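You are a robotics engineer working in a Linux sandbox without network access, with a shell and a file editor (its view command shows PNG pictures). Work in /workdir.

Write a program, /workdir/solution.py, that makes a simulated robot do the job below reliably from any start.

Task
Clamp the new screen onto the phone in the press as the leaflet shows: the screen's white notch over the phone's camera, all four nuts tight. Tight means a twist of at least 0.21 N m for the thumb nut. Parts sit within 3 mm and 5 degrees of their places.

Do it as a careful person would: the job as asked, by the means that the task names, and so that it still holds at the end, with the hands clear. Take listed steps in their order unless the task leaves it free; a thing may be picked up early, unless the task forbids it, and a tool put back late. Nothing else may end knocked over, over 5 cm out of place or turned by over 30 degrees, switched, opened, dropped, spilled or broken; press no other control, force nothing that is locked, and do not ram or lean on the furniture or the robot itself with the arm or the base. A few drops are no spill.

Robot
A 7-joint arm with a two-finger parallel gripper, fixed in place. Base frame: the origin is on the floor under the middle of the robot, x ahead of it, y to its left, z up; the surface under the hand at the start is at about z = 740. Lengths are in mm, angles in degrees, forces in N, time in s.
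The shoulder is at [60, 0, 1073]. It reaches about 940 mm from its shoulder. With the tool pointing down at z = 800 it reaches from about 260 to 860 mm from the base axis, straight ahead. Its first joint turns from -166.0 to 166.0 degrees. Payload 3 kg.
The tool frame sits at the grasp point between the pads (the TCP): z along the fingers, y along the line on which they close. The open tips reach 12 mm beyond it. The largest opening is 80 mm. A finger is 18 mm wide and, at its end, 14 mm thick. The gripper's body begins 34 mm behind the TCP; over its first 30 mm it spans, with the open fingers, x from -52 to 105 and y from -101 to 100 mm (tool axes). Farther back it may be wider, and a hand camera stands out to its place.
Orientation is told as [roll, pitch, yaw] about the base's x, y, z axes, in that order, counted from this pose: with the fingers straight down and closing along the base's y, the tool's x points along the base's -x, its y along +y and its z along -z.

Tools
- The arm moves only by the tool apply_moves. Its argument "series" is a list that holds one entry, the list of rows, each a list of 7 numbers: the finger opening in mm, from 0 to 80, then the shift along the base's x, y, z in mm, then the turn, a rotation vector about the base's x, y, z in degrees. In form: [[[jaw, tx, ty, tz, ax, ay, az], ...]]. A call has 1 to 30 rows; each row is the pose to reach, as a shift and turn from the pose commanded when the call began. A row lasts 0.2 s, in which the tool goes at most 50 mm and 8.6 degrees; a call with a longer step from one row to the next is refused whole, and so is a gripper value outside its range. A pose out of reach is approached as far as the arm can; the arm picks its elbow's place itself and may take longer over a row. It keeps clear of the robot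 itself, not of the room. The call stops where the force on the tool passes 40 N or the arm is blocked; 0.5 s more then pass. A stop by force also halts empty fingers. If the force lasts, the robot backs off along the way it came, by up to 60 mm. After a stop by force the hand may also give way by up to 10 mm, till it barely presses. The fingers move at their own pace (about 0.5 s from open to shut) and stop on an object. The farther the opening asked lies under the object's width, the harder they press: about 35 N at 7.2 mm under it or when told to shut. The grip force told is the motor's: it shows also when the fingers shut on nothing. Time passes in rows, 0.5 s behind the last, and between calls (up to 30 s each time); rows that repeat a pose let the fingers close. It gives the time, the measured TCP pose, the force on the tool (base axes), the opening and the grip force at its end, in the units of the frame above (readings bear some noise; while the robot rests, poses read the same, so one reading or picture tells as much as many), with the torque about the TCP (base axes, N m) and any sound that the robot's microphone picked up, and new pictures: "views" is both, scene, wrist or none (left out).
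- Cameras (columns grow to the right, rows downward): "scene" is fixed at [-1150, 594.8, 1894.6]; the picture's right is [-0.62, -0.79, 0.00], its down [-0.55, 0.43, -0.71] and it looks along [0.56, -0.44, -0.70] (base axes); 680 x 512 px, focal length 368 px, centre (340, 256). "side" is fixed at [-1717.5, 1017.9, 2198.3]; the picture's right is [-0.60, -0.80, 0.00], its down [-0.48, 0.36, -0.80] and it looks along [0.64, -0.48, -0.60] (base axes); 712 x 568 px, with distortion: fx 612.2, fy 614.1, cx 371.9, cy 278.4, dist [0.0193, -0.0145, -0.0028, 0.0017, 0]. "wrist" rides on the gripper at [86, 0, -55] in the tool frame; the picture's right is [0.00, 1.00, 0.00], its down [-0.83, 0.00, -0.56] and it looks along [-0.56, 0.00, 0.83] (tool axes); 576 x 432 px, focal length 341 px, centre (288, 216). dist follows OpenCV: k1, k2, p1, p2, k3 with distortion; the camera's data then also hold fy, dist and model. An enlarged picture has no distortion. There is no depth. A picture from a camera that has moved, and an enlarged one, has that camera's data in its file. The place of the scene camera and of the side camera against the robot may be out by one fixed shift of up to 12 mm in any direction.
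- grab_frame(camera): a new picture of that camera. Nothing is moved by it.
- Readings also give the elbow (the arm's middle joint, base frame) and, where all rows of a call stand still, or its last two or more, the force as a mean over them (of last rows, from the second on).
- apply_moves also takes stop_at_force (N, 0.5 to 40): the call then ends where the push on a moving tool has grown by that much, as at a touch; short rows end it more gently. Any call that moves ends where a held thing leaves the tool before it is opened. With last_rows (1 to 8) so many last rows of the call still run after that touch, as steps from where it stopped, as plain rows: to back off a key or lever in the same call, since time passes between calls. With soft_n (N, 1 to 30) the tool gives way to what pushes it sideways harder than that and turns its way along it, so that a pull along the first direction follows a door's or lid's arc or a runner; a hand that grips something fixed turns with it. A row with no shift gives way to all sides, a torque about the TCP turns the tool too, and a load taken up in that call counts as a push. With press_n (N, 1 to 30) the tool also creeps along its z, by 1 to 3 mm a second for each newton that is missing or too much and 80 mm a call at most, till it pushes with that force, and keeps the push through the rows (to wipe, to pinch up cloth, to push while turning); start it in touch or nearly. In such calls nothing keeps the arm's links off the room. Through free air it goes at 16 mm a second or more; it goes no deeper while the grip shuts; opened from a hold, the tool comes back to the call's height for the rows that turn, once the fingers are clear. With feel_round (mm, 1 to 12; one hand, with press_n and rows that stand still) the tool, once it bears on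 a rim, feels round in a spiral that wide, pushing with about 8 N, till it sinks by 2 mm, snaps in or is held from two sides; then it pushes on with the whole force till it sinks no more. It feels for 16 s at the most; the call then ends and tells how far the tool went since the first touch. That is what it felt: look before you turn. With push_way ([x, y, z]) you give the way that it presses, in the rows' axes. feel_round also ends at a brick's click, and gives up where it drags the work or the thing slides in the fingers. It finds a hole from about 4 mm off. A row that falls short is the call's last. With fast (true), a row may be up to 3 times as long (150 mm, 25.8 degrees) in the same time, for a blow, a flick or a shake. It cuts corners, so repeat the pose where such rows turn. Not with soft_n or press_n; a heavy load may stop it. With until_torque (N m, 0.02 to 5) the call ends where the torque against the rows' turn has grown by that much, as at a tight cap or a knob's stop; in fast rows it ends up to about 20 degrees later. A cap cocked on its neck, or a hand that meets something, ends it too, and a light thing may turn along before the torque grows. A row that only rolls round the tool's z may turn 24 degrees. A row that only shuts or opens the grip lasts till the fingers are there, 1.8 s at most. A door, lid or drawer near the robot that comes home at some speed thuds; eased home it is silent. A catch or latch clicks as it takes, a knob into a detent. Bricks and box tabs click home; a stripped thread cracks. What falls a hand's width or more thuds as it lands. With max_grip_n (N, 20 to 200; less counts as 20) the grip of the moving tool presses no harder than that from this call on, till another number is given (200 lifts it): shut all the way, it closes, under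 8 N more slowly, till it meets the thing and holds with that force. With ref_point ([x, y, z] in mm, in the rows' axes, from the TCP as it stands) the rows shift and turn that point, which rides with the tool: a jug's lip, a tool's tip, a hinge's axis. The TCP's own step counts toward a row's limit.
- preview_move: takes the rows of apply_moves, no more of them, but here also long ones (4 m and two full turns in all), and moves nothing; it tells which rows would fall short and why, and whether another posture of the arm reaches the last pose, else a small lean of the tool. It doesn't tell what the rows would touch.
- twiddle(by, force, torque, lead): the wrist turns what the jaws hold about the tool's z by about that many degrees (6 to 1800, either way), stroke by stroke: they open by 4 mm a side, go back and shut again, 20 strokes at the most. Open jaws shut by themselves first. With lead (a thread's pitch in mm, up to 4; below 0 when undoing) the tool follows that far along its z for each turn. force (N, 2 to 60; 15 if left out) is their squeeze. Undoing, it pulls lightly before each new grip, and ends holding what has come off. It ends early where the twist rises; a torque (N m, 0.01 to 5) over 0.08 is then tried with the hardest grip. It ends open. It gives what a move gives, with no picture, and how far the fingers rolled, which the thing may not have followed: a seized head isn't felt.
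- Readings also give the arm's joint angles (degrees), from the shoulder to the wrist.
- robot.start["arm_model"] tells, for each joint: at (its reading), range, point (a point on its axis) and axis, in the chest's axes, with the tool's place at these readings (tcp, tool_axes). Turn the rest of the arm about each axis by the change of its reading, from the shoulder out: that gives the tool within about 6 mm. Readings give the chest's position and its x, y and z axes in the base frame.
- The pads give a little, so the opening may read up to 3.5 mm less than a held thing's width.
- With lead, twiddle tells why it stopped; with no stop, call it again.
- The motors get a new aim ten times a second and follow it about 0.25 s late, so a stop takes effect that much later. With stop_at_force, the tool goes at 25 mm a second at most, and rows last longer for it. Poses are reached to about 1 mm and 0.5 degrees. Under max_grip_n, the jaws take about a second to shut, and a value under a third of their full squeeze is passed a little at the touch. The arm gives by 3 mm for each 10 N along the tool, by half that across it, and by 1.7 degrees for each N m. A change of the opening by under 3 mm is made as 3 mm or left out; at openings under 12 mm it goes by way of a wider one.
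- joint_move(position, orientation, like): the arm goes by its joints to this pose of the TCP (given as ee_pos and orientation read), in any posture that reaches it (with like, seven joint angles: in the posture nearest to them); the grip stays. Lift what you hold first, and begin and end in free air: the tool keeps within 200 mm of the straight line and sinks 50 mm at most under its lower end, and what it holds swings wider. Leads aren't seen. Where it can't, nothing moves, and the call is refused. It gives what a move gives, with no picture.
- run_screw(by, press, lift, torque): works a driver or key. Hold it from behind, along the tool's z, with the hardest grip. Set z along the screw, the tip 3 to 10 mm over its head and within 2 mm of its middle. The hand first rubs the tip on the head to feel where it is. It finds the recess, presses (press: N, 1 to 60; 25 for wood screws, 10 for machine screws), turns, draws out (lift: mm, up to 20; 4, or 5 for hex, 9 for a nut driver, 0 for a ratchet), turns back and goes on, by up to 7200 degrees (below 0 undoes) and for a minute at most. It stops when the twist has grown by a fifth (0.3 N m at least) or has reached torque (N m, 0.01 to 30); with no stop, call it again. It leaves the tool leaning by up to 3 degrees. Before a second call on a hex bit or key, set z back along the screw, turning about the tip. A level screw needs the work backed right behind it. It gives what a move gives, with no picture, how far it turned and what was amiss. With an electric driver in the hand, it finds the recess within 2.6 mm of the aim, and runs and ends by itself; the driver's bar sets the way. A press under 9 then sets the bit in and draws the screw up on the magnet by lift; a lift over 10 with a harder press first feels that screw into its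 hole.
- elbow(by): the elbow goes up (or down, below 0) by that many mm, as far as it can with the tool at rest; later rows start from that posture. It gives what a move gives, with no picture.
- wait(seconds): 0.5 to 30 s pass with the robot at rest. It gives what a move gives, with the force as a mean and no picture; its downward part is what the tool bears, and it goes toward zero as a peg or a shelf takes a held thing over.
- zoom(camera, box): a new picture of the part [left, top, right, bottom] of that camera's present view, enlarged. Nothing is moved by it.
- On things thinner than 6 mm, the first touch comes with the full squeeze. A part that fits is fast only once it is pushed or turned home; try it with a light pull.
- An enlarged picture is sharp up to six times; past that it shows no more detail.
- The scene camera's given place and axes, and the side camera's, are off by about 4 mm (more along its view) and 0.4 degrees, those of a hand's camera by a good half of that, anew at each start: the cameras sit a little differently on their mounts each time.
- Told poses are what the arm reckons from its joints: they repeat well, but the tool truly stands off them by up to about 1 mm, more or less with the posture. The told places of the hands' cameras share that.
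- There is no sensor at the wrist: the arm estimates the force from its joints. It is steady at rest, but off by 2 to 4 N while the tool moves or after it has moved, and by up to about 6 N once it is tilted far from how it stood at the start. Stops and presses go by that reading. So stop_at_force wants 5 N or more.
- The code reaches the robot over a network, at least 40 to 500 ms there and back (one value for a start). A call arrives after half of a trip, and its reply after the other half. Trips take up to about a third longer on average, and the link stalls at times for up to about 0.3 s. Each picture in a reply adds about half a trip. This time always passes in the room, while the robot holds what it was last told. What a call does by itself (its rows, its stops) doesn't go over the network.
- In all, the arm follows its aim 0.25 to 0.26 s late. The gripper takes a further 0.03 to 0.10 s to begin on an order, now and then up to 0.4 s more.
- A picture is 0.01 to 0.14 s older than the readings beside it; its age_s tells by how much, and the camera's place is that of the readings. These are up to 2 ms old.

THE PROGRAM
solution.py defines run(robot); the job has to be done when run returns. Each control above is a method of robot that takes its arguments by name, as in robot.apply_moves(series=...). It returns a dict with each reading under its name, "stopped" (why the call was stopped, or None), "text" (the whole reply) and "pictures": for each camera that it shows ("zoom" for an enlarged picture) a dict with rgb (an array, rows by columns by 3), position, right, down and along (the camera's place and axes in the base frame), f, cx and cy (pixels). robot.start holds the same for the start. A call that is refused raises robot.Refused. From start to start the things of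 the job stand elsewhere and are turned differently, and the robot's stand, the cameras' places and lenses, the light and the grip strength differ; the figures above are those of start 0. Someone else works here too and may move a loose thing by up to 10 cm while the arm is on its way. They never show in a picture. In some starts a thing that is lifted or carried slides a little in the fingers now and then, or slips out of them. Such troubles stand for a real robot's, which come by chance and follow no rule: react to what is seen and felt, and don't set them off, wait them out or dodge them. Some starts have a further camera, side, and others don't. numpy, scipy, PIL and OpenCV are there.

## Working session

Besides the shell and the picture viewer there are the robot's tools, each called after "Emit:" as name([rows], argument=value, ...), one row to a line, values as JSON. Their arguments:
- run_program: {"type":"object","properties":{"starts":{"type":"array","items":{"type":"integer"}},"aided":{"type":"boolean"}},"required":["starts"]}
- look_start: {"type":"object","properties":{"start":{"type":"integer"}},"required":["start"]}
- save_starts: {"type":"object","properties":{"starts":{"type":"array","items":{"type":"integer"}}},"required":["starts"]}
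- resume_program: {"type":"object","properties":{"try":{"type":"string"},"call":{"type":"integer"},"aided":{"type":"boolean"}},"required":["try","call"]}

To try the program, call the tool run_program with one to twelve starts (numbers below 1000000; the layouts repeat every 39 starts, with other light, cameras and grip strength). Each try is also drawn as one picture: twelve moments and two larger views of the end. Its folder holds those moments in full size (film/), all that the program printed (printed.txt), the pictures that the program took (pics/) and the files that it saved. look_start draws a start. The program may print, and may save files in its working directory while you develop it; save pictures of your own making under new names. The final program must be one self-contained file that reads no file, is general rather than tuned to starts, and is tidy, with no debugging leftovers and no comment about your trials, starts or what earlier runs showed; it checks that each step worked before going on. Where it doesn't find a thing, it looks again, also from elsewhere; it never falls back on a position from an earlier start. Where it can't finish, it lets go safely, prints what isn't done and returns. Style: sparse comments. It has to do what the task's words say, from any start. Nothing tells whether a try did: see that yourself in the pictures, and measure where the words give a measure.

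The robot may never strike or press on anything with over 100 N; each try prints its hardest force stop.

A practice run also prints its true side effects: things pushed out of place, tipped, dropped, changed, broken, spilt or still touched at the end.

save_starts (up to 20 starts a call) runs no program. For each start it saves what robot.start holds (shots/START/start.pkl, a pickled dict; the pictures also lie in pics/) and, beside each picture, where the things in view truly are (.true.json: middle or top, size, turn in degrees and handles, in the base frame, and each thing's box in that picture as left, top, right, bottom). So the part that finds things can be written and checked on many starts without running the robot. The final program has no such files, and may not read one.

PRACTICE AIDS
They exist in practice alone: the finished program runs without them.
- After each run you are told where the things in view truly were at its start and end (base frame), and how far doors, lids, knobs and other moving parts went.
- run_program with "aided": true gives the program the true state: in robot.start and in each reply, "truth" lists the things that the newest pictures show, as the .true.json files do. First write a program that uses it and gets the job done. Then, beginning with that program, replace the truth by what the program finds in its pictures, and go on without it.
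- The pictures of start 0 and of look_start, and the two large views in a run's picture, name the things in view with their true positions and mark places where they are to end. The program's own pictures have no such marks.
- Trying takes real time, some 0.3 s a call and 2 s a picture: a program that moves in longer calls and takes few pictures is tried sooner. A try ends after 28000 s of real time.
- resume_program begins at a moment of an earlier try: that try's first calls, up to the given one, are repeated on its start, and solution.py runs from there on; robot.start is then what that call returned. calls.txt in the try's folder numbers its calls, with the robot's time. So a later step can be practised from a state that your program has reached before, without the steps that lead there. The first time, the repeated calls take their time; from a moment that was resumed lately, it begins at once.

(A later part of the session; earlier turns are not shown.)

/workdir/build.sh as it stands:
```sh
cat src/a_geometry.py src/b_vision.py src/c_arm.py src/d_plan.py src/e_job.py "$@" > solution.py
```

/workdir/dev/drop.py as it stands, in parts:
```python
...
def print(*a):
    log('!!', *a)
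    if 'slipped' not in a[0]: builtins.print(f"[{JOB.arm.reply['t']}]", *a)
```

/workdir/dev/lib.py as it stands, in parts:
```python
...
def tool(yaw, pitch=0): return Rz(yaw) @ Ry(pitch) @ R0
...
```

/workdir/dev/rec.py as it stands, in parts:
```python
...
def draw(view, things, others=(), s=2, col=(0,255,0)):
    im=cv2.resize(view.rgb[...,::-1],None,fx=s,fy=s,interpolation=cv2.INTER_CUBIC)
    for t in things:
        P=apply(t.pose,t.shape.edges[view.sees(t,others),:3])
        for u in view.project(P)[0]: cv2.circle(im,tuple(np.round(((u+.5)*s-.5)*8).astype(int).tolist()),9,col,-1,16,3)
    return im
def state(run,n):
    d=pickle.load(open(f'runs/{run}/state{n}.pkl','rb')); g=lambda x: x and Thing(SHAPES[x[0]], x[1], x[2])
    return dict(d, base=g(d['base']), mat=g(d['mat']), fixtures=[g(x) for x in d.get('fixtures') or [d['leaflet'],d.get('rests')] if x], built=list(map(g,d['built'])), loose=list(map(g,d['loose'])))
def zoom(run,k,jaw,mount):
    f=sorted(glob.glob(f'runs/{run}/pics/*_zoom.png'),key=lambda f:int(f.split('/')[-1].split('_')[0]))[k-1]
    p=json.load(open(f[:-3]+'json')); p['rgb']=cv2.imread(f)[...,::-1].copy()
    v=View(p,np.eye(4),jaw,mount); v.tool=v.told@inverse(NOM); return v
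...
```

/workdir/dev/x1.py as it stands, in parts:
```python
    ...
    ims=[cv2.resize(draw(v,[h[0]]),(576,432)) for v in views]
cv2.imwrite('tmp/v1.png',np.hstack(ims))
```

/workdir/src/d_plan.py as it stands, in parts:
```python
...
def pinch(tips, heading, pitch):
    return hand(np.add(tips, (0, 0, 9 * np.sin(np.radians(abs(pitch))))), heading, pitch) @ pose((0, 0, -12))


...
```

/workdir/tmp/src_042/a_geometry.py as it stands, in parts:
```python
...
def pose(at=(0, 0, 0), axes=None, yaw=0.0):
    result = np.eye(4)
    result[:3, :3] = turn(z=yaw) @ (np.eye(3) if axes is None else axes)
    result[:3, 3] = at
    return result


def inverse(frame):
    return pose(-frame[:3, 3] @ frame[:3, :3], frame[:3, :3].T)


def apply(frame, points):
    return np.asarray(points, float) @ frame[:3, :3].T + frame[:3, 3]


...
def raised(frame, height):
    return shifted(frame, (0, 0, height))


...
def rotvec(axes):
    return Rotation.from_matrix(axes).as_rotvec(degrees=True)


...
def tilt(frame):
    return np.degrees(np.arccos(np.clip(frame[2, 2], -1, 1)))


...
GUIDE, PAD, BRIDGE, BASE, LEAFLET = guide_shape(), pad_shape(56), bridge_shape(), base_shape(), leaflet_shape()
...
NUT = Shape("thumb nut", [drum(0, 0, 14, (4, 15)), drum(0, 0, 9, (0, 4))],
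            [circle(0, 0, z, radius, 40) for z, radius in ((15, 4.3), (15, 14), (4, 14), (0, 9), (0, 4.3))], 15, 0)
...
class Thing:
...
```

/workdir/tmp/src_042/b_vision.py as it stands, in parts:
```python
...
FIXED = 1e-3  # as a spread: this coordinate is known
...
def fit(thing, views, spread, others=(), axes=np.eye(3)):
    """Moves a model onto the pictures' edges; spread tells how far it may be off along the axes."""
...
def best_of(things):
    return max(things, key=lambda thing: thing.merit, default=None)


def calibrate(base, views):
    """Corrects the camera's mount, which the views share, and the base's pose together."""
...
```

Emit:
run_program(starts=[391,394,397,400,403,406,409,412,414,415,417,418], aided=false)

```text
start 391: the program ran to its end; ended at 1448 s after 455 calls; force stops 1, the hardest at 40 N; side effects: none; picture: runs/045_start391/film.png
truly, at the start (base frame, mm): press base middle [390.0, 535.0, 773.0], turned -98.0 degrees; corner guide middle [133.0, 589.0, 756.0], turned -152.0 degrees; corner guide middle [91.0, 726.0, 756.0], turned -156.0 degrees; corner guide middle [206.0, 799.0, 756.0], turned 68.0 degrees; corner guide middle [67.0, 778.0, 756.0], turned -127.0 degrees; screenless phone middle [311.0, 728.0, 750.0], turned -41.0 degrees; new screen middle [237.0, 654.0, 755.0], turned -45.0 degrees; rubber press pad middle [615.0, 424.0, 751.0], turned -48.0 degrees; clamp bridge middle [264.0, 456.0, 762.0], turned 48.0 degrees; clamp bridge middle [625.0, 245.0, 762.0], turned 42.0 degrees; thumb nut middle [502.0, 192.0, 753.0], turned 157.0 degrees; thumb nut middle [559.0, 223.0, 753.0], turned -169.0 degrees; thumb nut middle [728.0, 279.0, 753.0], turned 59.0 degrees; thumb nut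 middle [563.0, 139.0, 753.0], turned 125.0 degrees
truly, at the end (base frame, mm): press base middle [389.0, 535.0, 773.0], turned -98.0 degrees; corner guide middle [352.0, 479.0, 768.0], turned 173.0 degrees; corner guide middle [409.0, 471.0, 768.0], turned -98.0 degrees; corner guide middle [370.0, 598.0, 768.0], turned 81.0 degrees; corner guide middle [426.0, 590.0, 768.0], turned -8.0 degrees; screenless phone middle [389.0, 534.0, 762.0], turned -99.0 degrees; new screen middle [390.0, 534.0, 768.0], turned -99.0 degrees; rubber press pad middle [389.0, 535.0, 774.0], turned -98.0 degrees; clamp bridge middle [386.0, 509.0, 774.0], turned -98.0 degrees; clamp bridge middle [393.0, 561.0, 774.0], turned -98.0 degrees; thumb nut middle [351.0, 566.0, 797.0], turned 176.0 degrees; thumb nut middle [344.0, 515.0, 797.0], turned -142.0 degrees; thumb nut middle [435.0, 555.0, 797.0], turned 82.0 degrees; thumb nut middle [427.0, 503.0, 797.0], turned 117.0 degrees; grey work mat middle [389.0, 502.0, 747.0], turned -45.0 degrees; screen press leaflet middle [645.0, 704.0, 873.0], turned -35.0 degrees
The screen is clamped and all four nuts are tight.

start 394: the program ran to its end; ended at 1640 s after 659 calls; force stops 0; side effects: none; picture: runs/045_start394/film.png
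truly, at the start (base frame, mm): press base middle [308.0, 515.0, 773.0], turned 152.0 degrees; corner guide middle [-79.0, 628.0, 756.0], turned -53.0 degrees; corner guide middle [49.0, 660.0, 756.0], turned -42.0 degrees; corner guide middle [89.0, 720.0, 756.0], turned -34.0 degrees; corner guide middle [7.0, 709.0, 756.0], turned -19.0 degrees; screenless phone middle [205.0, 693.0, 750.0], turned -41.0 degrees; new screen middle [131.0, 619.0, 755.0], turned -45.0 degrees; rubber press pad middle [593.0, 349.0, 751.0], turned 93.0 degrees; clamp bridge middle [243.0, 334.0, 762.0], turned -11.0 degrees; clamp bridge middle [633.0, 241.0, 762.0], turned -30.0 degrees; thumb nut middle [499.0, 83.0, 753.0], turned -160.0 degrees; thumb nut middle [512.0, 178.0, 753.0], turned -7.0 degrees; thumb nut middle [542.0, 259.0, 753.0], turned 104.0 degrees; thumb nut middle [431.0, 169.0, 753.0], turned -39.0 degrees; grey work mat middle [283.0, 467.0, 747.0], turned -45.0 degrees
truly, at the end (base frame, mm): press base middle [307.0, 515.0, 773.0], turned 152.0 degrees; corner guide middle [240.0, 518.0, 768.0], turned 155.0 degrees; corner guide middle [375.0, 512.0, 768.0], turned -29.0 degrees; corner guide middle [267.0, 569.0, 768.0], turned 62.0 degrees; corner guide middle [347.0, 461.0, 768.0], turned -117.0 degrees; screenless phone middle [307.0, 515.0, 762.0], turned -29.0 degrees; new screen middle [309.0, 514.0, 768.0], turned -28.0 degrees; rubber press pad middle [308.0, 515.0, 774.0], turned 152.0 degrees; clamp bridge middle [330.0, 503.0, 774.0], turned -28.0 degrees; clamp bridge middle [284.0, 527.0, 774.0], turned -28.0 degrees; thumb nut middle [311.0, 465.0, 797.0], turned -158.0 degrees; thumb nut middle [350.0, 540.0, 797.0], turned 28.0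 degrees; thumb nut middle [265.0, 490.0, 797.0], turned 159.0 degrees; thumb nut middle [304.0, 564.0, 797.0], turned 7.0 degrees; grey work mat middle [283.0, 467.0, 747.0], turned -45.0 degrees; screen press leaflet middle [468.0, 705.0, 873.0], turned -42.0 degrees
Trying again: the thumb nut has moved in the fingers.
Trying again: the thumb nut has moved in the fingers.
Trying again: the thumb nut has moved in the fingers.
Trying again: the thumb nut has moved in the fingers.
Trying again: the thumb nut has moved in the fingers.
Trying again: the thumb nut has moved in the fingers.
Trying again: the thumb nut has moved in the fingers.
Trying again: the thumb nut has moved in the fingers.
Trying again: the thumb nut has moved in the fingers.
Trying again: the thumb nut has moved in the fingers.
The screen is clamped and all four nuts are tight.

start 397: the program ran to its end; ended at 1458 s after 491 calls; force stops 0; side effects: none; picture: runs/045_start397/film.png
truly, at the start (base frame, mm): press base middle [341.0, 484.0, 773.0], turned -43.0 degrees; corner guide middle [130.0, 819.0, 756.0], turned 134.0 degrees; corner guide middle [191.0, 542.0, 756.0], turned -119.0 degrees; corner guide middle [138.0, 758.0, 756.0], turned -142.0 degrees; corner guide middle [77.0, 737.0, 756.0], turned -110.0 degrees; screenless phone middle [362.0, 717.0, 750.0], turned 144.0 degrees; new screen middle [202.0, 689.0, 755.0], turned -45.0 degrees; rubber press pad middle [580.0, 460.0, 751.0], turned -48.0 degrees; clamp bridge middle [238.0, 412.0, 762.0], turned -131.0 degrees; clamp bridge middle [511.0, 403.0, 762.0], turned 28.0 degrees; thumb nut middle [549.0, 176.0, 753.0], turned -83.0 degrees; thumb nut middle [392.0, 291.0, 753.0],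 turned 76.0 degrees; thumb nut middle [639.0, 385.0, 753.0], turned -138.0 degrees; thumb nut middle [588.0, 230.0, 753.0], turned 46.0 degrees; grey work mat middle [354.0, 537.0, 747.0], turned -45.0 degrees
truly, at the end (base frame, mm): press base middle [340.0, 481.0, 773.0], turned -43.0 degrees; corner guide middle [315.0, 544.0, 768.0], turned 47.0 degrees; corner guide middle [276.0, 502.0, 768.0], turned 139.0 degrees; corner guide middle [365.0, 419.0, 768.0], turned -133.0 degrees; corner guide middle [404.0, 461.0, 768.0], turned -46.0 degrees; screenless phone middle [341.0, 482.0, 762.0], turned -43.0 degrees; new screen middle [341.0, 482.0, 768.0], turned -43.0 degrees; rubber press pad middle [340.0, 483.0, 774.0], turned -43.0 degrees; clamp bridge middle [359.0, 464.0, 774.0], turned 137.0 degrees; clamp bridge middle [321.0, 499.0, 774.0], turned -43.0 degrees; thumb nut middle [350.0, 530.0, 797.0], turned -56.0 degrees; thumb nut middle [388.0, 494.0, 797.0], turned 58.0 degrees; thumb nut middle [292.0, 469.0, 797.0], turned -127.0 degrees; thumb nut middle [330.0, 433.0, 797.0], turned 67.0 degrees; grey work mat middle [354.0, 537.0, 747.0], turned -45.0 degrees; screen press leaflet middle [530.0, 811.0, 873.0], turned -37.0 degrees
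Trying again: the corner guide slipped out of the fingers.
The screen is clamped and all four nuts are tight.

start 400: the program ran to its end; ended at 1274 s after 438 calls; force stops 0; side effects: none; picture: runs/045_start400/film.png
truly, at the start (base frame, mm): press base middle [364.0, 476.0, 773.0], turned 20.0 degrees; corner guide middle [217.0, 512.0, 756.0], turned 15.0 degrees; corner guide middle [172.0, 615.0, 756.0], turned -61.0 degrees; corner guide middle [84.0, 681.0, 756.0], turned 51.0 degrees; corner guide middle [-46.0, 701.0, 756.0], turned 43.0 degrees; screenless phone middle [267.0, 769.0, 750.0], turned 133.0 degrees; new screen middle [202.0, 689.0, 755.0], turned -45.0 degrees; rubber press pad middle [639.0, 422.0, 751.0], turned -61.0 degrees; clamp bridge middle [456.0, 392.0, 762.0], turned -41.0 degrees; clamp bridge middle [716.0, 301.0, 759.0], turned -131.0 degrees; thumb nut middle [607.0, 298.0, 753.0], turned -43.0 degrees; thumb nut middle [508.0, 280.0, 753.0], turned 65.0 degrees; thumb nut middle [443.0, 258.0, 753.0], turned -80.0 degrees; thumb nut middle [530.0, 390.0, 753.0], turned 163.0 degrees; grey work mat middle [354.0, 537.0, 747.0], turned -45.0 degrees
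truly, at the end (base frame, mm): press base middle [364.0, 476.0, 773.0], turned 20.0 degrees; corner guide middle [431.0, 470.0, 768.0], turned -70.0 degrees; corner guide middle [317.0, 428.0, 768.0], turned -160.0 degrees; corner guide middle [411.0, 524.0, 768.0], turned 20.0 degrees; corner guide middle [298.0, 482.0, 768.0], turned 110.0 degrees; screenless phone middle [364.0, 476.0, 762.0], turned 20.0 degrees; new screen middle [364.0, 476.0, 768.0], turned 20.0 degrees; rubber press pad middle [365.0, 476.0, 774.0], turned -160.0 degrees; clamp bridge middle [339.0, 467.0, 774.0], turned 20.0 degrees; clamp bridge middle [389.0, 485.0, 774.0], turned 20.0 degrees; thumb nut middle [403.0, 445.0, 797.0], turned -35.0 degrees; thumb nut middle [354.0, 427.0, 797.0], turned 75.0 degrees; thumb nut middle [325.0, 506.0, 797.0], turned -70.0 degrees; thumb nut middle [374.0, 524.0, 797.0], turned 172.0 degrees; grey work mat middle [354.0, 537.0, 747.0], turned -45.0 degrees; screen press leaflet middle [515.0, 830.0, 873.0], turned -40.0 degrees
The screen is clamped and all four nuts are tight.

start 403: the program ran to its end; ended at 1342 s after 441 calls; force stops 0; side effects: none; picture: runs/045_start403/film.png
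truly, at the start (base frame, mm): press base middle [311.0, 566.0, 773.0], turned -28.0 degrees; corner guide middle [127.0, 497.0, 756.0], turned 179.0 degrees; corner guide middle [-148.0, 637.0, 753.0], turned 0.0 degrees; corner guide middle [76.0, 420.0, 755.0], turned 57.0 degrees; corner guide middle [44.0, 599.0, 756.0], turned -88.0 degrees; screenless phone middle [101.0, 804.0, 750.0], turned 116.0 degrees; new screen middle [60.0, 689.0, 755.0], turned -45.0 degrees; rubber press pad middle [549.0, 380.0, 751.0], turned 97.0 degrees; clamp bridge middle [192.0, 371.0, 762.0], turned -160.0 degrees; clamp bridge middle [512.0, 279.0, 762.0], turned -154.0 degrees; thumb nut middle [335.0, 214.0, 753.0], turned 145.0 degrees; thumb nut middle [470.0, 458.0, 753.0], turned -167.0 degrees; thumb nut middle [373.0, 160.0, 753.0], turned 136.0 degrees; thumb nut middle [388.0, 247.0, 753.0], turned 36.0 degrees; grey work mat middle [212.0, 537.0, 747.0], turned -45.0 degrees
truly, at the end (base frame, mm): press base middle [311.0, 565.0, 773.0], turned -27.0 degrees; corner guide middle [351.0, 512.0, 768.0], turned -118.0 degrees; corner guide middle [270.0, 619.0, 768.0], turned 63.0 degrees; corner guide middle [244.0, 568.0, 768.0], turned 153.0 degrees; corner guide middle [378.0, 562.0, 768.0], turned -28.0 degrees; screenless phone middle [311.0, 565.0, 762.0], turned -28.0 degrees; new screen middle [311.0, 565.0, 768.0], turned -28.0 degrees; rubber press pad middle [311.0, 565.0, 774.0], turned 153.0 degrees; clamp bridge middle [334.0, 554.0, 774.0], turned 152.0 degrees; clamp bridge middle [287.0, 577.0, 774.0], turned 153.0 degrees; thumb nut middle [315.0, 516.0, 797.0], turned 142.0 degrees; thumb nut middle [268.0, 540.0, 797.0], turned -175.0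 degrees; thumb nut middle [307.0, 614.0, 797.0], turned 177.0 degrees; thumb nut middle [353.0, 590.0, 797.0], turned 33.0 degrees; grey work mat middle [212.0, 537.0, 747.0], turned -45.0 degrees; screen press leaflet middle [452.0, 747.0, 873.0], turned -43.0 degrees
The screen is clamped and all four nuts are tight.

start 406: the program ran to its end; ended at 1694 s after 541 calls; force stops 2, the hardest at 40 N; side effects: none; picture: runs/045_start406/film.png
truly, at the start (base frame, mm): press base middle [358.0, 580.0, 773.0], turned -133.0 degrees; corner guide middle [131.0, 616.0, 756.0], turned 132.0 degrees; corner guide middle [61.0, 645.0, 756.0], turned 142.0 degrees; corner guide middle [4.0, 813.0, 753.0], turned -30.0 degrees; corner guide middle [-52.0, 724.0, 756.0], turned -107.0 degrees; screenless phone middle [218.0, 844.0, 750.0], turned 40.0 degrees; new screen middle [202.0, 689.0, 755.0], turned -45.0 degrees; rubber press pad middle [624.0, 431.0, 751.0], turned 148.0 degrees; clamp bridge middle [399.0, 260.0, 762.0], turned 32.0 degrees; clamp bridge middle [463.0, 350.0, 762.0], turned -144.0 degrees; thumb nut middle [518.0, 199.0, 753.0], turned -92.0 degrees; thumb nut middle [678.0, 293.0, 753.0], turned -20.0 degrees; thumb nut middle [607.0, 238.0, 753.0], turned 133.0 degrees; thumb nut middle [500.0, 264.0, 753.0], turned 6.0 degrees
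truly, at the end (base frame, mm): press base middle [357.0, 578.0, 773.0], turned -134.0 degrees; corner guide middle [378.0, 642.0, 768.0], turned 46.0 degrees; corner guide middle [295.0, 554.0, 768.0], turned 136.0 degrees; corner guide middle [336.0, 515.0, 768.0], turned -134.0 degrees; corner guide middle [420.0, 603.0, 768.0], turned -45.0 degrees; screenless phone middle [357.0, 579.0, 762.0], turned -134.0 degrees; new screen middle [357.0, 579.0, 768.0], turned -133.0 degrees; rubber press pad middle [358.0, 579.0, 774.0], turned -133.0 degrees; clamp bridge middle [375.0, 598.0, 774.0], turned 47.0 degrees; clamp bridge middle [339.0, 560.0, 774.0], turned -134.0 degrees; thumb nut middle [309.0, 588.0, 797.0], turned -61.0 degrees; thumb nut middle [370.0, 530.0, 797.0], turned 10.0 degrees; thumb nut middle [345.0, 626.0, 797.0], turned 167.0 degrees; thumb nut middle [405.0, 568.0, 797.0], turned -2.0 degrees; grey work mat middle [354.0, 537.0, 747.0], turned -45.0 degrees; screen press leaflet middle [624.0, 721.0, 873.0], turned -41.0 degrees
Trying again: the screen slipped out of the fingers.
Trying again: the thumb nut slipped out of the fingers.
Trying again: the thumb nut slipped out of the fingers.
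The screen is clamped and all four nuts are tight.

start 409: the program ran to its end; ended at 1308 s after 445 calls; force stops 0; side effects: none; picture: runs/045_start409/film.png
truly, at the start (base frame, mm): press base middle [479.0, 270.0, 773.0], turned 105.0 degrees; corner guide middle [299.0, 424.0, 754.0], turned 16.0 degrees; corner guide middle [521.0, 545.0, 756.0], turned 48.0 degrees; corner guide middle [408.0, 545.0, 756.0], turned 105.0 degrees; corner guide middle [308.0, 644.0, 756.0], turned 75.0 degrees; screenless phone middle [585.0, 445.0, 750.0], turned -86.0 degrees; new screen middle [480.0, 445.0, 755.0], turned -90.0 degrees; rubber press pad middle [623.0, -46.0, 751.0], turned 13.0 degrees; clamp bridge middle [388.0, 45.0, 762.0], turned 76.0 degrees; clamp bridge middle [466.0, -8.0, 762.0], turned -93.0 degrees; thumb nut middle [496.0, -138.0, 753.0], turned -109.0 degrees; thumb nut middle [417.0, -117.0, 753.0], turned 138.0 degrees; thumb nut middle [598.0, -141.0, 753.0], turned -161.0 degrees; thumb nut middle [331.0, -150.0, 753.0], turned 39.0 degrees; grey work mat middle [480.0, 230.0, 747.0], turned -90.0 degrees; screen press leaflet middle [803.0, 181.0, 873.0], turned -90.0 degrees
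truly, at the end (base frame, mm): press base middle [478.0, 270.0, 773.0], turned 105.0 degrees; corner guide middle [435.0, 321.0, 768.0], turned 106.0 degrees; corner guide middle [490.0, 336.0, 768.0], turned 16.0 degrees; corner guide middle [467.0, 204.0, 768.0], turned -165.0 degrees; corner guide middle [522.0, 219.0, 768.0], turned -75.0 degrees; screenless phone middle [479.0, 270.0, 762.0], turned -75.0 degrees; new screen middle [479.0, 269.0, 768.0], turned -75.0 degrees; rubber press pad middle [479.0, 270.0, 774.0], turned 105.0 degrees; clamp bridge middle [486.0, 245.0, 774.0], turned 105.0 degrees; clamp bridge middle [472.0, 295.0, 774.0], turned -74.0 degrees; thumb nut middle [445.0, 234.0, 797.0], turned -80.0 degrees; thumb nut middle [526.0, 256.0, 797.0], turned 176.0 degrees; thumb nut middle [431.0, 284.0, 797.0], turned -118.0 degrees; thumb nut middle [512.0, 306.0, 797.0], turned 68.0 degrees; grey work mat middle [480.0, 230.0, 747.0], turned -90.0 degrees; screen press leaflet middle [803.0, 181.0, 873.0], turned -90.0 degrees
The screen is clamped and all four nuts are tight.

start 412: the program ran to its end; ended at 1291 s after 443 calls; force stops 0; side effects: none; picture: runs/045_start412/film.png
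truly, at the start (base frame, mm): press base middle [257.0, 583.0, 773.0], turned 72.0 degrees; corner guide middle [44.0, 796.0, 756.0], turned 33.0 degrees; corner guide middle [159.0, 481.0, 756.0], turned -141.0 degrees; corner guide middle [65.0, 510.0, 756.0], turned 6.0 degrees; corner guide middle [15.0, 764.0, 756.0], turned 121.0 degrees; screenless phone middle [124.0, 810.0, 750.0], turned -47.0 degrees; new screen middle [131.0, 689.0, 755.0], turned -45.0 degrees; rubber press pad middle [520.0, 448.0, 751.0], turned 64.0 degrees; clamp bridge middle [311.0, 308.0, 762.0], turned 96.0 degrees; clamp bridge middle [435.0, 343.0, 762.0], turned -48.0 degrees; thumb nut middle [454.0, 298.0, 753.0], turned -152.0 degrees; thumb nut middle [538.0, 194.0, 753.0], turned -33.0 degrees; thumb nut middle [563.0, 341.0, 753.0], turned -5.0 degrees; thumb nut middle [459.0, 179.0, 753.0], turned -93.0 degrees
truly, at the end (base frame, mm): press base middle [256.0, 582.0, 773.0], turned 72.0 degrees; corner guide middle [247.0, 648.0, 768.0], turned 75.0 degrees; corner guide middle [210.0, 533.0, 768.0], turned 163.0 degrees; corner guide middle [302.0, 631.0, 768.0], turned -17.0 degrees; corner guide middle [265.0, 515.0, 768.0], turned -110.0 degrees; screenless phone middle [257.0, 582.0, 762.0], turned -108.0 degrees; new screen middle [256.0, 582.0, 768.0], turned -108.0 degrees; rubber press pad middle [256.0, 582.0, 774.0], turned 72.0 degrees; clamp bridge middle [249.0, 557.0, 774.0], turned -107.0 degrees; clamp bridge middle [265.0, 607.0, 774.0], turned 73.0 degrees; thumb nut middle [224.0, 619.0, 797.0], turned -130.0 degrees; thumb nut middle [304.0, 594.0, 797.0], turned -17.0 degrees; thumb nut middle [208.0, 570.0, 797.0], turned 10.0 degrees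; thumb nut middle [288.0, 544.0, 797.0], turned -79.0 degrees; grey work mat middle [283.0, 537.0, 747.0], turned -45.0 degrees; screen press leaflet middle [562.0, 677.0, 873.0], turned -46.0 degrees
The screen is clamped and all four nuts are tight.

start 414: the program ran to its end; ended at 1954 s after 655 calls; force stops 0; side effects: none; picture: runs/045_start414/film.png
truly, at the start (base frame, mm): press base middle [472.0, 602.0, 773.0], turned 66.0 degrees; corner guide middle [433.0, 341.0, 756.0], turned 100.0 degrees; corner guide middle [172.0, 694.0, 756.0], turned -25.0 degrees; corner guide middle [296.0, 418.0, 756.0], turned 42.0 degrees; corner guide middle [128.0, 734.0, 756.0], turned 54.0 degrees; screenless phone middle [331.0, 806.0, 750.0], turned -30.0 degrees; new screen middle [308.0, 654.0, 755.0], turned -45.0 degrees; rubber press pad middle [524.0, 235.0, 751.0], turned 116.0 degrees; clamp bridge middle [540.0, 389.0, 762.0], turned 141.0 degrees; clamp bridge middle [693.0, 407.0, 762.0], turned -113.0 degrees; thumb nut middle [599.0, 159.0, 753.0], turned 85.0 degrees; thumb nut middle [726.0, 301.0, 753.0], turned -116.0 degrees; thumb nut middle [803.0, 345.0, 753.0], turned 2.0 degrees; thumb nut middle [652.0, 126.0, 753.0], turned 75.0 degrees; grey work mat middle [460.0, 502.0, 747.0], turned -45.0 degrees
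truly, at the end (base frame, mm): press base middle [471.0, 601.0, 773.0], turned 65.0 degrees; corner guide middle [470.0, 668.0, 768.0], turned 65.0 degrees; corner guide middle [472.0, 534.0, 768.0], turned -115.0 degrees; corner guide middle [420.0, 558.0, 768.0], turned 155.0 degrees; corner guide middle [523.0, 644.0, 768.0], turned -25.0 degrees; screenless phone middle [471.0, 602.0, 762.0], turned -114.0 degrees; new screen middle [473.0, 601.0, 768.0], turned -115.0 degrees; rubber press pad middle [472.0, 602.0, 774.0], turned 66.0 degrees; clamp bridge middle [483.0, 625.0, 774.0], turned 65.0 degrees; clamp bridge middle [460.0, 578.0, 774.0], turned 65.0 degrees; thumb nut middle [444.0, 642.0, 797.0], turned 86.0 degrees; thumb nut middle [498.0, 560.0, 797.0], turned -107.0 degrees; thumb nut middle [520.0, 607.0, 797.0], turned 27.0 degrees; thumb nut middle [422.0, 595.0, 797.0], turned 123.0 degrees; screen press leaflet middle [689.0, 710.0, 873.0], turned -43.0 degrees; grey work mat middle [460.0, 502.0, 747.0], turned -45.0 degrees
Trying again: the corner guide slipped out of the fingers.
Trying again: the corner guide is not where it was.
Trying again: the screen was not seen where it had been.
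Trying again: the clamp bridge slipped out of the fingers.
Trying again: the thumb nut slipped out of the fingers.
The screen is clamped and all four nuts are tight.

start 415: the program ran to its end; ended at 1321 s after 448 calls; force stops 0; side effects: none; picture: runs/045_start415/film.png
truly, at the start (base frame, mm): press base middle [249.0, 419.0, 773.0], turned -19.0 degrees; corner guide middle [103.0, 718.0, 756.0], turned -62.0 degrees; corner guide middle [-36.0, 736.0, 756.0], turned 76.0 degrees; corner guide middle [7.0, 711.0, 756.0], turned -18.0 degrees; corner guide middle [-78.0, 669.0, 756.0], turned 45.0 degrees; screenless phone middle [158.0, 762.0, 750.0], turned -57.0 degrees; new screen middle [131.0, 619.0, 755.0], turned -45.0 degrees; rubber press pad middle [576.0, 362.0, 751.0], turned 22.0 degrees; clamp bridge middle [314.0, 272.0, 762.0], turned -35.0 degrees; clamp bridge middle [435.0, 272.0, 762.0], turned -48.0 degrees; thumb nut middle [419.0, 330.0, 753.0], turned -118.0 degrees; thumb nut middle [479.0, 209.0, 753.0], turned 44.0 degrees; thumb nut middle [619.0, 253.0, 753.0], turned -172.0 degrees; thumb nut middle [393.0, 174.0, 753.0], turned -166.0 degrees; grey work mat middle [283.0, 467.0, 747.0], turned -45.0 degrees
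truly, at the end (base frame, mm): press base middle [248.0, 419.0, 773.0], turned -19.0 degrees; corner guide middle [315.0, 426.0, 768.0], turned -18.0 degrees; corner guide middle [182.0, 411.0, 768.0], turned 161.0 degrees; corner guide middle [200.0, 465.0, 768.0], turned 71.0 degrees; corner guide middle [297.0, 372.0, 768.0], turned -108.0 degrees; screenless phone middle [249.0, 418.0, 762.0], turned -19.0 degrees; new screen middle [249.0, 418.0, 768.0], turned -18.0 degrees; rubber press pad middle [248.0, 418.0, 774.0], turned 161.0 degrees; clamp bridge middle [272.0, 410.0, 774.0], turned -19.0 degrees; clamp bridge middle [224.0, 427.0, 774.0], turned -18.0 degrees; thumb nut middle [260.0, 370.0, 797.0], turned -112.0 degrees; thumb nut middle [237.0, 467.0, 797.0], turned 91.0 degrees; thumb nut middle [210.0, 387.0, 797.0], turned -160.0 degrees; thumb nut middle [286.0, 450.0, 797.0], turned -161.0 degrees; grey work mat middle [283.0, 467.0, 747.0], turned -45.0 degrees; screen press leaflet middle [545.0, 677.0, 873.0], turned -46.0 degrees
Trying again: the screen was not seen in its seat.
The screen is clamped and all four nuts are tight.

start 417: the program ran to its end; ended at 1380 s after 489 calls; force stops 0; side effects: none; picture: runs/045_start417/film.png
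truly, at the start (base frame, mm): press base middle [593.0, 157.0, 773.0], turned -79.0 degrees; corner guide middle [372.0, 311.0, 756.0], turned 172.0 degrees; corner guide middle [408.0, 104.0, 756.0], turned -175.0 degrees; corner guide middle [369.0, 430.0, 756.0], turned 9.0 degrees; corner guide middle [358.0, 561.0, 756.0], turned 106.0 degrees; screenless phone middle [640.0, 449.0, 750.0], turned -23.0 degrees; new screen middle [530.0, 395.0, 755.0], turned -90.0 degrees; rubber press pad middle [420.0, -73.0, 751.0], turned 178.0 degrees; clamp bridge middle [465.0, 5.0, 762.0], turned 115.0 degrees; clamp bridge middle [639.0, -189.0, 762.0], turned 145.0 degrees; thumb nut middle [514.0, -247.0, 753.0], turned 23.0 degrees; thumb nut middle [440.0, -180.0, 753.0], turned 103.0 degrees; thumb nut middle [558.0, -179.0, 753.0], turned 79.0 degrees; thumb nut middle [568.0, -43.0, 753.0], turned 107.0 degrees; grey work mat middle [530.0, 180.0, 747.0], turned -90.0 degrees
truly, at the end (base frame, mm): press base middle [592.0, 156.0, 773.0], turned -79.0 degrees; corner guide middle [576.0, 91.0, 768.0], turned -169.0 degrees; corner guide middle [632.0, 102.0, 768.0], turned -79.0 degrees; corner guide middle [609.0, 221.0, 768.0], turned 10.0 degrees; corner guide middle [552.0, 210.0, 768.0], turned 100.0 degrees; screenless phone middle [592.0, 156.0, 762.0], turned -79.0 degrees; new screen middle [593.0, 156.0, 768.0], turned -79.0 degrees; rubber press pad middle [592.0, 157.0, 774.0], turned -79.0 degrees; clamp bridge middle [597.0, 131.0, 774.0], turned 101.0 degrees; clamp bridge middle [587.0, 182.0, 774.0], turned 101.0 degrees; thumb nut middle [638.0, 139.0, 797.0], turned 51.0 degrees; thumb nut middle [556.0, 123.0, 797.0], turned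 139.0 degrees; thumb nut middle [628.0, 190.0, 797.0], turned 107.0 degrees; thumb nut middle [546.0, 174.0, 797.0], turned 102.0 degrees; grey work mat middle [530.0, 180.0, 747.0], turned -90.0 degrees; screen press leaflet middle [841.0, 275.0, 873.0], turned -90.0 degrees
Trying again: the corner guide is not where it was.
The screen is clamped and all four nuts are tight.

start 418: the program ran to its end; ended at 1361 s after 450 calls; force stops 0; side effects: none; picture: runs/045_start418/film.png
truly, at the start (base frame, mm): press base middle [398.0, 412.0, 773.0], turned 38.0 degrees; corner guide middle [109.0, 709.0, 756.0], turned -2.0 degrees; corner guide middle [166.0, 640.0, 756.0], turned 174.0 degrees; corner guide middle [245.0, 396.0, 756.0], turned 2.0 degrees; corner guide middle [238.0, 569.0, 756.0], turned -3.0 degrees; screenless phone middle [260.0, 757.0, 750.0], turned 52.0 degrees; new screen middle [272.0, 619.0, 755.0], turned -45.0 degrees; rubber press pad middle [640.0, 407.0, 751.0], turned -112.0 degrees; clamp bridge middle [431.0, 225.0, 762.0], turned -127.0 degrees; clamp bridge middle [619.0, 240.0, 762.0], turned 113.0 degrees; thumb nut middle [549.0, 170.0, 753.0], turned 96.0 degrees; thumb nut middle [659.0, 112.0, 753.0], turned 87.0 degrees; thumb nut middle [747.0, 241.0, 753.0], turned -116.0 degrees; thumb nut middle [624.0, 76.0, 753.0], turned 118.0 degrees
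truly, at the end (base frame, mm): press base middle [398.0, 411.0, 773.0], turned 38.0 degrees; corner guide middle [367.0, 351.0, 768.0], turned -142.0 degrees; corner guide middle [332.0, 396.0, 768.0], turned 128.0 degrees; corner guide middle [428.0, 470.0, 768.0], turned 39.0 degrees; corner guide middle [463.0, 425.0, 768.0], turned -53.0 degrees; screenless phone middle [398.0, 411.0, 762.0], turned 37.0 degrees; new screen middle [398.0, 411.0, 768.0], turned 37.0 degrees; rubber press pad middle [398.0, 411.0, 774.0], turned -142.0 degrees; clamp bridge middle [378.0, 395.0, 774.0], turned 37.0 degrees; clamp bridge middle [419.0, 426.0, 774.0], turned -142.0 degrees; thumb nut middle [352.0, 428.0, 797.0], turned 129.0 degrees; thumb nut middle [403.0, 361.0, 797.0], turned 114.0 degrees; thumb nut middle [393.0, 460.0, 797.0], turned -90.0 degrees; thumb nut middle [444.0, 393.0, 797.0], turned 145.0 degrees; grey work mat middle [424.0, 467.0, 747.0], turned -45.0 degrees; screen press leaflet middle [588.0, 752.0, 873.0], turned -47.0 degrees
Trying again: the corner guide is not where it was.
The screen is clamped and all four nuts are tight.
```

```bash
cd /workdir && cp solution.py tmp/final_045.py && cp -r src tmp/src_045 && sh build.sh dev/hooks.py dev/h3.py && cat dev/h3.py
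```

```text
_run = run
def run(robot):
    try:
        _run(robot)
    finally:
        save_state(JOB, 'end.pkl')
```

Emit:
run_program(starts=[394,415], aided=true)

```text
start 394: the program ran to its end; ended at 1392 s after 473 calls; force stops 0; side effects: none; picture: runs/046_start394/film.png
truly, at the start (base frame, mm): press base middle [308.0, 515.0, 773.0], turned 152.0 degrees; corner guide middle [-79.0, 628.0, 756.0], turned -53.0 degrees; corner guide middle [49.0, 660.0, 756.0], turned -42.0 degrees; corner guide middle [89.0, 720.0, 756.0], turned -34.0 degrees; corner guide middle [7.0, 709.0, 756.0], turned -19.0 degrees; screenless phone middle [205.0, 693.0, 750.0], turned -41.0 degrees; new screen middle [131.0, 619.0, 755.0], turned -45.0 degrees; rubber press pad middle [593.0, 349.0, 751.0], turned 93.0 degrees; clamp bridge middle [243.0, 334.0, 762.0], turned -11.0 degrees; clamp bridge middle [633.0, 241.0, 762.0], turned -30.0 degrees; thumb nut middle [499.0, 83.0, 753.0], turned -160.0 degrees; thumb nut middle [512.0, 178.0, 753.0], turned -7.0 degrees; thumb nut middle [542.0, 259.0, 753.0], turned 104.0 degrees; thumb nut middle [431.0, 169.0, 753.0], turned -39.0 degrees; grey work mat middle [283.0, 467.0, 747.0], turned -45.0 degrees
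truly, at the end (base frame, mm): press base middle [307.0, 515.0, 773.0], turned 152.0 degrees; corner guide middle [240.0, 519.0, 768.0], turned 154.0 degrees; corner guide middle [374.0, 513.0, 768.0], turned -31.0 degrees; corner guide middle [267.0, 569.0, 768.0], turned 62.0 degrees; corner guide middle [347.0, 462.0, 768.0], turned -118.0 degrees; screenless phone middle [307.0, 516.0, 762.0], turned -27.0 degrees; new screen middle [307.0, 516.0, 768.0], turned -28.0 degrees; rubber press pad middle [307.0, 516.0, 774.0], turned 152.0 degrees; clamp bridge middle [331.0, 503.0, 774.0], turned -28.0 degrees; clamp bridge middle [285.0, 528.0, 774.0], turned -27.0 degrees; thumb nut middle [350.0, 540.0, 797.0], turned -121.0 degrees; thumb nut middle [304.0, 565.0, 797.0], turned 34.0 degrees; thumb nut middle [311.0, 466.0, 797.0], turned 108.0 degrees; thumb nut middle [265.0, 490.0, 797.0], turned 7.0 degrees; grey work mat middle [283.0, 467.0, 747.0], turned -45.0 degrees; screen press leaflet middle [468.0, 705.0, 873.0], turned -42.0 degrees
[96.3] Trying again: the corner guide is not where it was.
[844.7] Trying again: the thumb nut has moved in the fingers.
[1392.2] The screen is clamped and all four nuts are tight.

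start 415: the program ran to its end; ended at 1312 s after 436 calls; force stops 0; side effects: none; picture: runs/046_start415/film.png
truly, at the start (base frame, mm): press base middle [249.0, 419.0, 773.0], turned -19.0 degrees; corner guide middle [103.0, 718.0, 756.0], turned -62.0 degrees; corner guide middle [-36.0, 736.0, 756.0], turned 76.0 degrees; corner guide middle [7.0, 711.0, 756.0], turned -18.0 degrees; corner guide middle [-78.0, 669.0, 756.0], turned 45.0 degrees; screenless phone middle [158.0, 762.0, 750.0], turned -57.0 degrees; new screen middle [131.0, 619.0, 755.0], turned -45.0 degrees; rubber press pad middle [576.0, 362.0, 751.0], turned 22.0 degrees; clamp bridge middle [314.0, 272.0, 762.0], turned -35.0 degrees; clamp bridge middle [435.0, 272.0, 762.0], turned -48.0 degrees; thumb nut middle [419.0, 330.0, 753.0], turned -118.0 degrees; thumb nut middle [479.0, 209.0, 753.0], turned 44.0 degrees; thumb nut middle [619.0, 253.0, 753.0], turned -172.0 degrees; thumb nut middle [393.0, 174.0, 753.0], turned -166.0 degrees; grey work mat middle [283.0, 467.0, 747.0], turned -45.0 degrees
truly, at the end (base frame, mm): press base middle [249.0, 418.0, 773.0], turned -19.0 degrees; corner guide middle [315.0, 425.0, 768.0], turned -19.0 degrees; corner guide middle [182.0, 411.0, 768.0], turned 161.0 degrees; corner guide middle [201.0, 465.0, 768.0], turned 71.0 degrees; corner guide middle [297.0, 371.0, 768.0], turned -109.0 degrees; screenless phone middle [249.0, 418.0, 762.0], turned -19.0 degrees; new screen middle [249.0, 417.0, 768.0], turned -19.0 degrees; rubber press pad middle [249.0, 418.0, 774.0], turned 160.0 degrees; clamp bridge middle [273.0, 411.0, 774.0], turned -19.0 degrees; clamp bridge middle [224.0, 427.0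, 774.0], turned -19.0 degrees; thumb nut middle [259.0, 370.0, 797.0], turned -111.0 degrees; thumb nut middle [210.0, 387.0, 797.0], turned 58.0 degrees; thumb nut middle [238.0, 467.0, 797.0], turned -159.0 degrees; thumb nut middle [287.0, 449.0, 797.0], turned -156.0 degrees; grey work mat middle [283.0, 467.0, 747.0], turned -45.0 degrees; screen press leaflet middle [545.0, 677.0, 873.0], turned -46.0 degrees
[1312.5] The screen is clamped and all four nuts are tight.
```

```bash
cd /workdir && awk '$1+0>800 && $1+0<900 || /^!!/' runs/046_start394/log.txt | cut -c1-190; grep -n "zoom\|twiddle" runs/045_start394/calls.txt | awk '/zoom/{n++} {print n, $2, $4}' | sed -n '62,170p' | tr '\n' ';'
```

```text
!! Trying again: the corner guide is not where it was.
807.8 ee_pos: [265.2, 491.2, 806.4] | orientation: [0.0, -0.1, 90.2] | torque: [-0.12, -0.34, -0.07] | gripper_width: 40.4 | fingers rolled: 698.0 | strokes: 6 | stopped: the twist at the wr
814.5   base: match 0.96 at [308.82 516.17 774.01] moved [-0.06 -0.07 -0.05] [ 0. -0.  0.] err [1.82 1.17 1.01] yaw 152 tilt 0 #75
814.5   nut: match 0.98 at [265.64 490.8  797.83] moved [-0.52 -0.47 -2.4 ] [-0. -0. -0.] err [0.64 0.8  0.83] yaw 23 tilt 0 #75
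814.5 left -0.68
824.5 parts: nut[514, 178, 754]1.00 nut[502, 83, 752]0.99
824.5 PLAN thumb nut cost 0.9 tips [0.  0.  2.5] pitch 0 tilt 0 open 42 twist 14 wd 414
829.0   hover: match 0.99 at [514.06 178.49 754.04] moved [-0.24  0.46  0.11] [ 0. -0.  0.] err [2.06 0.49 1.04] yaw -7 tilt 0 #77
834.1   down: off [ 0.34 -0.29  0.36] [-0.08 -0.06 -0.07] F [-1.2, 0.4, 0.1] w 42.0 0.1 q7 -14.4 
835.8   gripped: off [-0.06 -0.19  0.56] [-0.08 -0.06 -0.17] F [-1.4, 0.4, -0.8] w 27.2 35.7 q7 -14.3 
844.7   held: match 0.92 at [306.9  564.65 822.93] moved [ 1.51 -1.02  0.38] [0.05 0.72 0.  ] err [1.9  0.65 0.93] yaw 50 tilt 1 #78
844.7   base: match 0.80 at [309.25 515.99 773.95] moved [ 0.42 -0.19 -0.06] [ 0.   0.  -0.1] err [2.25 0.99 0.95] yaw 152 tilt 0 #79
!! Trying again: the thumb nut has moved in the fingers.
844.7   park: match 1.00 at [269.78 656.07 753.94] moved [0. 0. 0.] [0. 0. 0.]  #79
849.1   held: match 0.93 at [269.97 655.52 779.4 ] moved [-0.14 -0.38 -0.14] [-0.15  0.09 -0.  ] err [1.97 0.52 1.4 ] yaw 53 tilt 0 #80
859.2 parts: nut[502, 83, 752]0.99 nut[269, 656, 754]0.98
859.2 PLAN thumb nut cost 0.9 tips [0.  0.  2.5] pitch 0 tilt 0 open 42 twist 23 wd 609
863.4   hover: match 1.00 at [269.3  656.34 754.09] moved [0.09 0.59 0.16] [ 0. -0.  0.] err [1.3  1.34 1.09] yaw 53 tilt 0 #82
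868.4   down: off [-0.2  -0.04  0.11] [-0.08 -0.21 -0.07] F [-0.5, 2.4, 1.1] w 41.6 0.0 q7 -12.6 
870.0   gripped: off [-0.1  -0.44  0.21] [ 0.1   0.01 -0.07] F [-0.7, 0.8, 0.7] w 27.2 36.0 q7 -12.9 
875.2   held: match 0.94 at [307.35 564.85 822.96] moved [ 0.67 -0.38  0.86] [-0.13  0.44  0.  ] err [1.35 0.85 0.96] yaw 51 tilt 1 #83
875.2   base: match 0.83 at [308.93 515.85 773.98] moved [-0.32 -0.13  0.03] [0.   0.   0.01] err [1.93 0.85 0.98] yaw 152 tilt 0 #84
881.1   seated: off [-0.01  0.12  0.49] [ 0.19 -0.14  0.13] F [-0.8, -1.0, 3.8] w 27.2 35.9 q7 -15.7 
!! The screen is clamped and all four nuts are tight.
62 422.4 zoom;63 435.1 zoom;64 435.4 zoom;65 440.6 zoom;66 450.6 zoom;67 456.1 zoom;68 469.0 zoom;69 469.3 zoom;70 474.4 zoom;71 484.3 zoom;72 490.2 zoom;73 502.6 zoom;74 502.9 zoom;75 508.2 zoom;76 517.9 zoom;77 523.3 zoom;78 536.1 zoom;79 536.4 zoom;80 541.6 zoom;81 551.3 zoom;82 557.0 zoom;83 570.3 zoom;84 570.6 zoom;84 594.7 twiddle;85 597.7 zoom;86 604.5 zoom;86 671.3 twiddle;87 681.9 zoom;87 734.3 twiddle;88 741.0 zoom;89 750.5 zoom;90 755.9 zoom;91 772.2 zoom;92 772.5 zoom;93 777.2 zoom;94 787.1 zoom;95 792.2 zoom;96 804.4 zoom;97 804.7 zoom;97 828.4 twiddle;98 831.3 zoom;99 837.9 zoom;99 904.1 twiddle;100 914.4 zoom;100 965.2 twiddle;101 972.1 zoom;102 981.5 zoom;103 986.0 zoom;104 1001.1 zoom;105 1001.4 zoom;106 1006.3 zoom;107 1016.2 zoom;108 1020.9 zoom;109 1032.7 zoom;110 1033.0 zoom;110 1056.8 twiddle;111 1059.7 zoom;112 1066.5 zoom;112 1132.3 twiddle;113 1142.6 zoom;113 1193.7 twiddle;114 1200.6 zoom;115 1210.8 zoom;116 1214.7 zoom;117 1229.0 zoom;118 1229.3 zoom;119 1233.1 zoom;120 1243.0 zoom;121 1247.8 zoom;122 1259.7 zoom;123 1260.0 zoom;124 1263.8 zoom;125 1274.5 zoom;126 1278.8 zoom;127 1289.9 zoom;128 1290.2 zoom;129 1294.3 zoom;130 1304.9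 zoom;131 1309.0 zoom;132 1319.9 zoom;133 1320.2 zoom;133 1344.3 twiddle;134 1347.2 zoom;135 1353.8 zoom;135 1420.6 twiddle;136 1431.3 zoom;136 1481.9 twiddle;137 1488.3 zoom;138 1493.8 zoom;138 1508.5 twiddle;139 1514.2 zoom;139 1528.1 twiddle;140 1533.6 zoom;140 1549.0 twiddle;141 1554.6 zoom;141 1569.0 twiddle;142 1574.5 zoom;142 1584.5 twiddle;143 1591.2 zoom;143 1601.4 twiddle;144 1607.9 zoom;144 1618.1 twiddle;145 1624.6 zoom;145 1634.9 twiddle;
```

```bash
cd /workdir && cat > dev/x2.py <<'EOF'
exec(open('dev/rec.py').read())
S=state('046_start394',9)
print('046 mount',S['mount'][:3,3],rotvec(S['mount'][:3,:3]))
run='045_start394'
mount=np.eye(4); base=Thing(BASE,S['base'].pose.copy())
views=[zoom(run,k,80,mount) for k in range(6,11)]
base=fit(base,views,(3,3,2,FIXED,FIXED,2))
print(calibrate(base,views),'045 mount',mount[:3,3],rotvec(mount[:3,:3]),base.middle)
for r,m,ks in ((run,mount,(63,68,73,78,83,91,96,104,109,117,122,127,132)),('046_start394',S['mount'],(78,83))):
  for k in ks:
    v=zoom(r,k,27.2,m)
    g=Thing(NUT,v.tool@inverse(pinch((0,0,2.5),0,0)))
    s=fit(g,[v],(2,2,2,2,2,2),axes=v.tool[:3,:3]); s=fit(s,[v],(1,)*6,axes=v.tool[:3,:3])
    print(r,k,round(s.match,2),(inverse(v.tool)@s.pose)[:3,3],round(tilt(s.pose),1))
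EOF
python3 dev/x2.py
```

```text
046 mount [-1.76 -1.25 -4.54] [0.07 0.14 0.  ]
True 045 mount [-2.55 -1.78 -4.14] [ 0.    0.29 -0.13] [309.59 515.96 773.  ]
045_start394 63 0.91 [ 1.87 -0.54 14.7 ] 0.1
045_start394 68 0.93 [ 0.44 -0.54 15.04] 0.1
045_start394 73 0.94 [ 1.09 -0.6  14.72] 0.2
045_start394 78 0.93 [ 1.33 -0.41 15.07] 0.9
045_start394 83 0.91 [ 0.61 -0.63 14.97] 0.5
045_start394 91 0.92 [ 1.46 -0.55 14.86] 0.2
045_start394 96 0.9 [ 0.72 -0.68 14.76] 0.9
045_start394 104 0.93 [ 0.9  -0.54 14.92] 0.2
045_start394 109 0.93 [ 0.25 -0.54 14.79] 0.2
045_start394 117 0.94 [ 0.81 -0.58 14.93] 0.8
045_start394 122 0.96 [-0.63 -0.61 14.69] 0.2
045_start394 127 0.9 [ 1.42 -0.61 14.79] 0.4
045_start394 132 0.86 [ 0.68 -0.63 14.39] 0.4
046_start394 78 0.94 [ 1.34 -0.02 15.22] 0.5
046_start394 83 0.93 [ 0.24 -0.03 14.71] 0.7
```

```bash
cd /workdir && cat > dev/x2.py <<'EOF'
exec(open('dev/rec.py').read())
S=state('046_start394',9)
run='045_start394'
mount=np.eye(4); base=Thing(BASE,S['base'].pose.copy())
views=[zoom(run,k,80,mount) for k in range(6,11)]
base=fit(base,views,(3,3,2,FIXED,FIXED,2))
print(calibrate(base,views),'045 mount',mount[:3,3],rotvec(mount[:3,:3]),base.middle)
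ims=[]
for k in (63,68,73,78,83,91,96,104,109,117,122,127,132):
    v=zoom(run,k,27.2,mount); views=[v]; axes=v.tool[:3,:3]
    guess=Thing(NUT,v.tool@inverse(pinch((0,0,2.5),0,0)))
    seen = best_of(fit(guess, views, spread, axes=axes) for spread in ((1,) * 6, (2, 2, 2, 3, 3, 3)))
    lower = [Thing(guess.shape, raised(guess.pose, -drop)) for drop in (4, 8, 12)]
    slid = best_of(fit(thing, views, (1.5, 1, 2.5, 1.5, lean, 1.5), axes=axes) for thing, lean in product(lower, (3, 8)))
    s = fit(slid if slid.match > seen.match + 0.04 else seen, views, (1,) * 6, axes=axes)
    tool=inverse(s.pose)@v.tool
    print(k,round(seen.match,2),round(slid.match,2),round(s.match,2),(inverse(v.tool)@s.pose)[:3,3],round(tilt(s.pose),1),'tool in nut',tool[:3,3],round(tilt(tool),1), 'at',apply(inverse(base.pose),s.middle))
    ims.append(cv2.putText(cv2.resize(draw(v,[s]),(480,360)),str(k),(5,20),0,0.6,(255,255,0),1))
cv2.imwrite('tmp/v1.png',np.vstack([np.hstack(ims[0:3]),np.hstack(ims[3:6])]))
EOF
python3 dev/x2.py; ls runs/045_start394/pics | grep zoom.png | wc -l;  grep -c zoom runs/045_start394/calls.txt
```

```text
True 045 mount [-2.55 -1.78 -4.14] [ 0.    0.29 -0.13] [309.59 515.96 773.  ]
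63 0.92 0.92 0.92 [ 1.84 -0.54 14.72] 0.1 tool in nut [ 1.87  0.57 14.72] 179.8 at [ 27.49 -41.99  76.41]
68 0.93 0.92 0.93 [ 0.44 -0.54 15.04] 0.1 tool in nut [ 0.45  0.59 15.03] 179.8 at [-24.15 -41.9   76.19]
73 0.94 0.94 0.94 [ 1.08 -0.6  14.72] 0.2 tool in nut [ 1.07  0.55 14.72] 179.8 at [ 27.69 -42.42  76.02]
78 0.93 0.92 0.93 [ 1.33 -0.41 15.07] 0.9 tool in nut [ 1.27  0.63 15.07] 179.1 at [ 27.59 -43.28  76.35]
83 0.91 0.91 0.91 [ 0.61 -0.63 14.97] 0.5 tool in nut [ 0.63  0.56 14.98] 179.7 at [-24.28 -41.88  76.26]
91 0.91 0.91 0.91 [ 1.43 -0.55 14.88] 0.2 tool in nut [ 1.36  0.58 14.88] 179.7 at [-25.37  41.02  76.78]
96 0.9 0.91 0.9 [ 0.71 -0.68 14.76] 0.9 tool in nut [ 0.76  0.53 14.76] 179.4 at [-24.78  42.74  76.56]
104 0.93 0.93 0.93 [ 0.89 -0.54 14.93] 0.2 tool in nut [ 0.91  0.59 14.92] 179.8 at [26.62 41.9  76.32]
109 0.93 0.93 0.93 [ 0.25 -0.54 14.79] 0.2 tool in nut [ 0.32  0.58 14.79] 179.7 at [27.65 42.58 76.89]
117 0.93 0.94 0.94 [ 0.82 -0.58 14.92] 0.8 tool in nut [ 0.65  0.58 14.93] 179.4 at [ 28.46 -42.13  76.61]
122 0.96 0.96 0.96 [-0.62 -0.61 14.69] 0.2 tool in nut [-0.61  0.57 14.69] 179.8 at [ 27.17 -41.91  76.13]
127 0.9 0.9 0.9 [ 1.4  -0.61 14.8 ] 0.4 tool in nut [ 1.47  0.56 14.8 ] 179.7 at [ 27.34 -43.58  76.88]
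132 0.86 0.86 0.86 [ 0.68 -0.63 14.4 ] 0.4 tool in nut [ 0.77  0.54 14.4 ] 179.5 at [ 26.98 -43.04  76.16]
145
145
```

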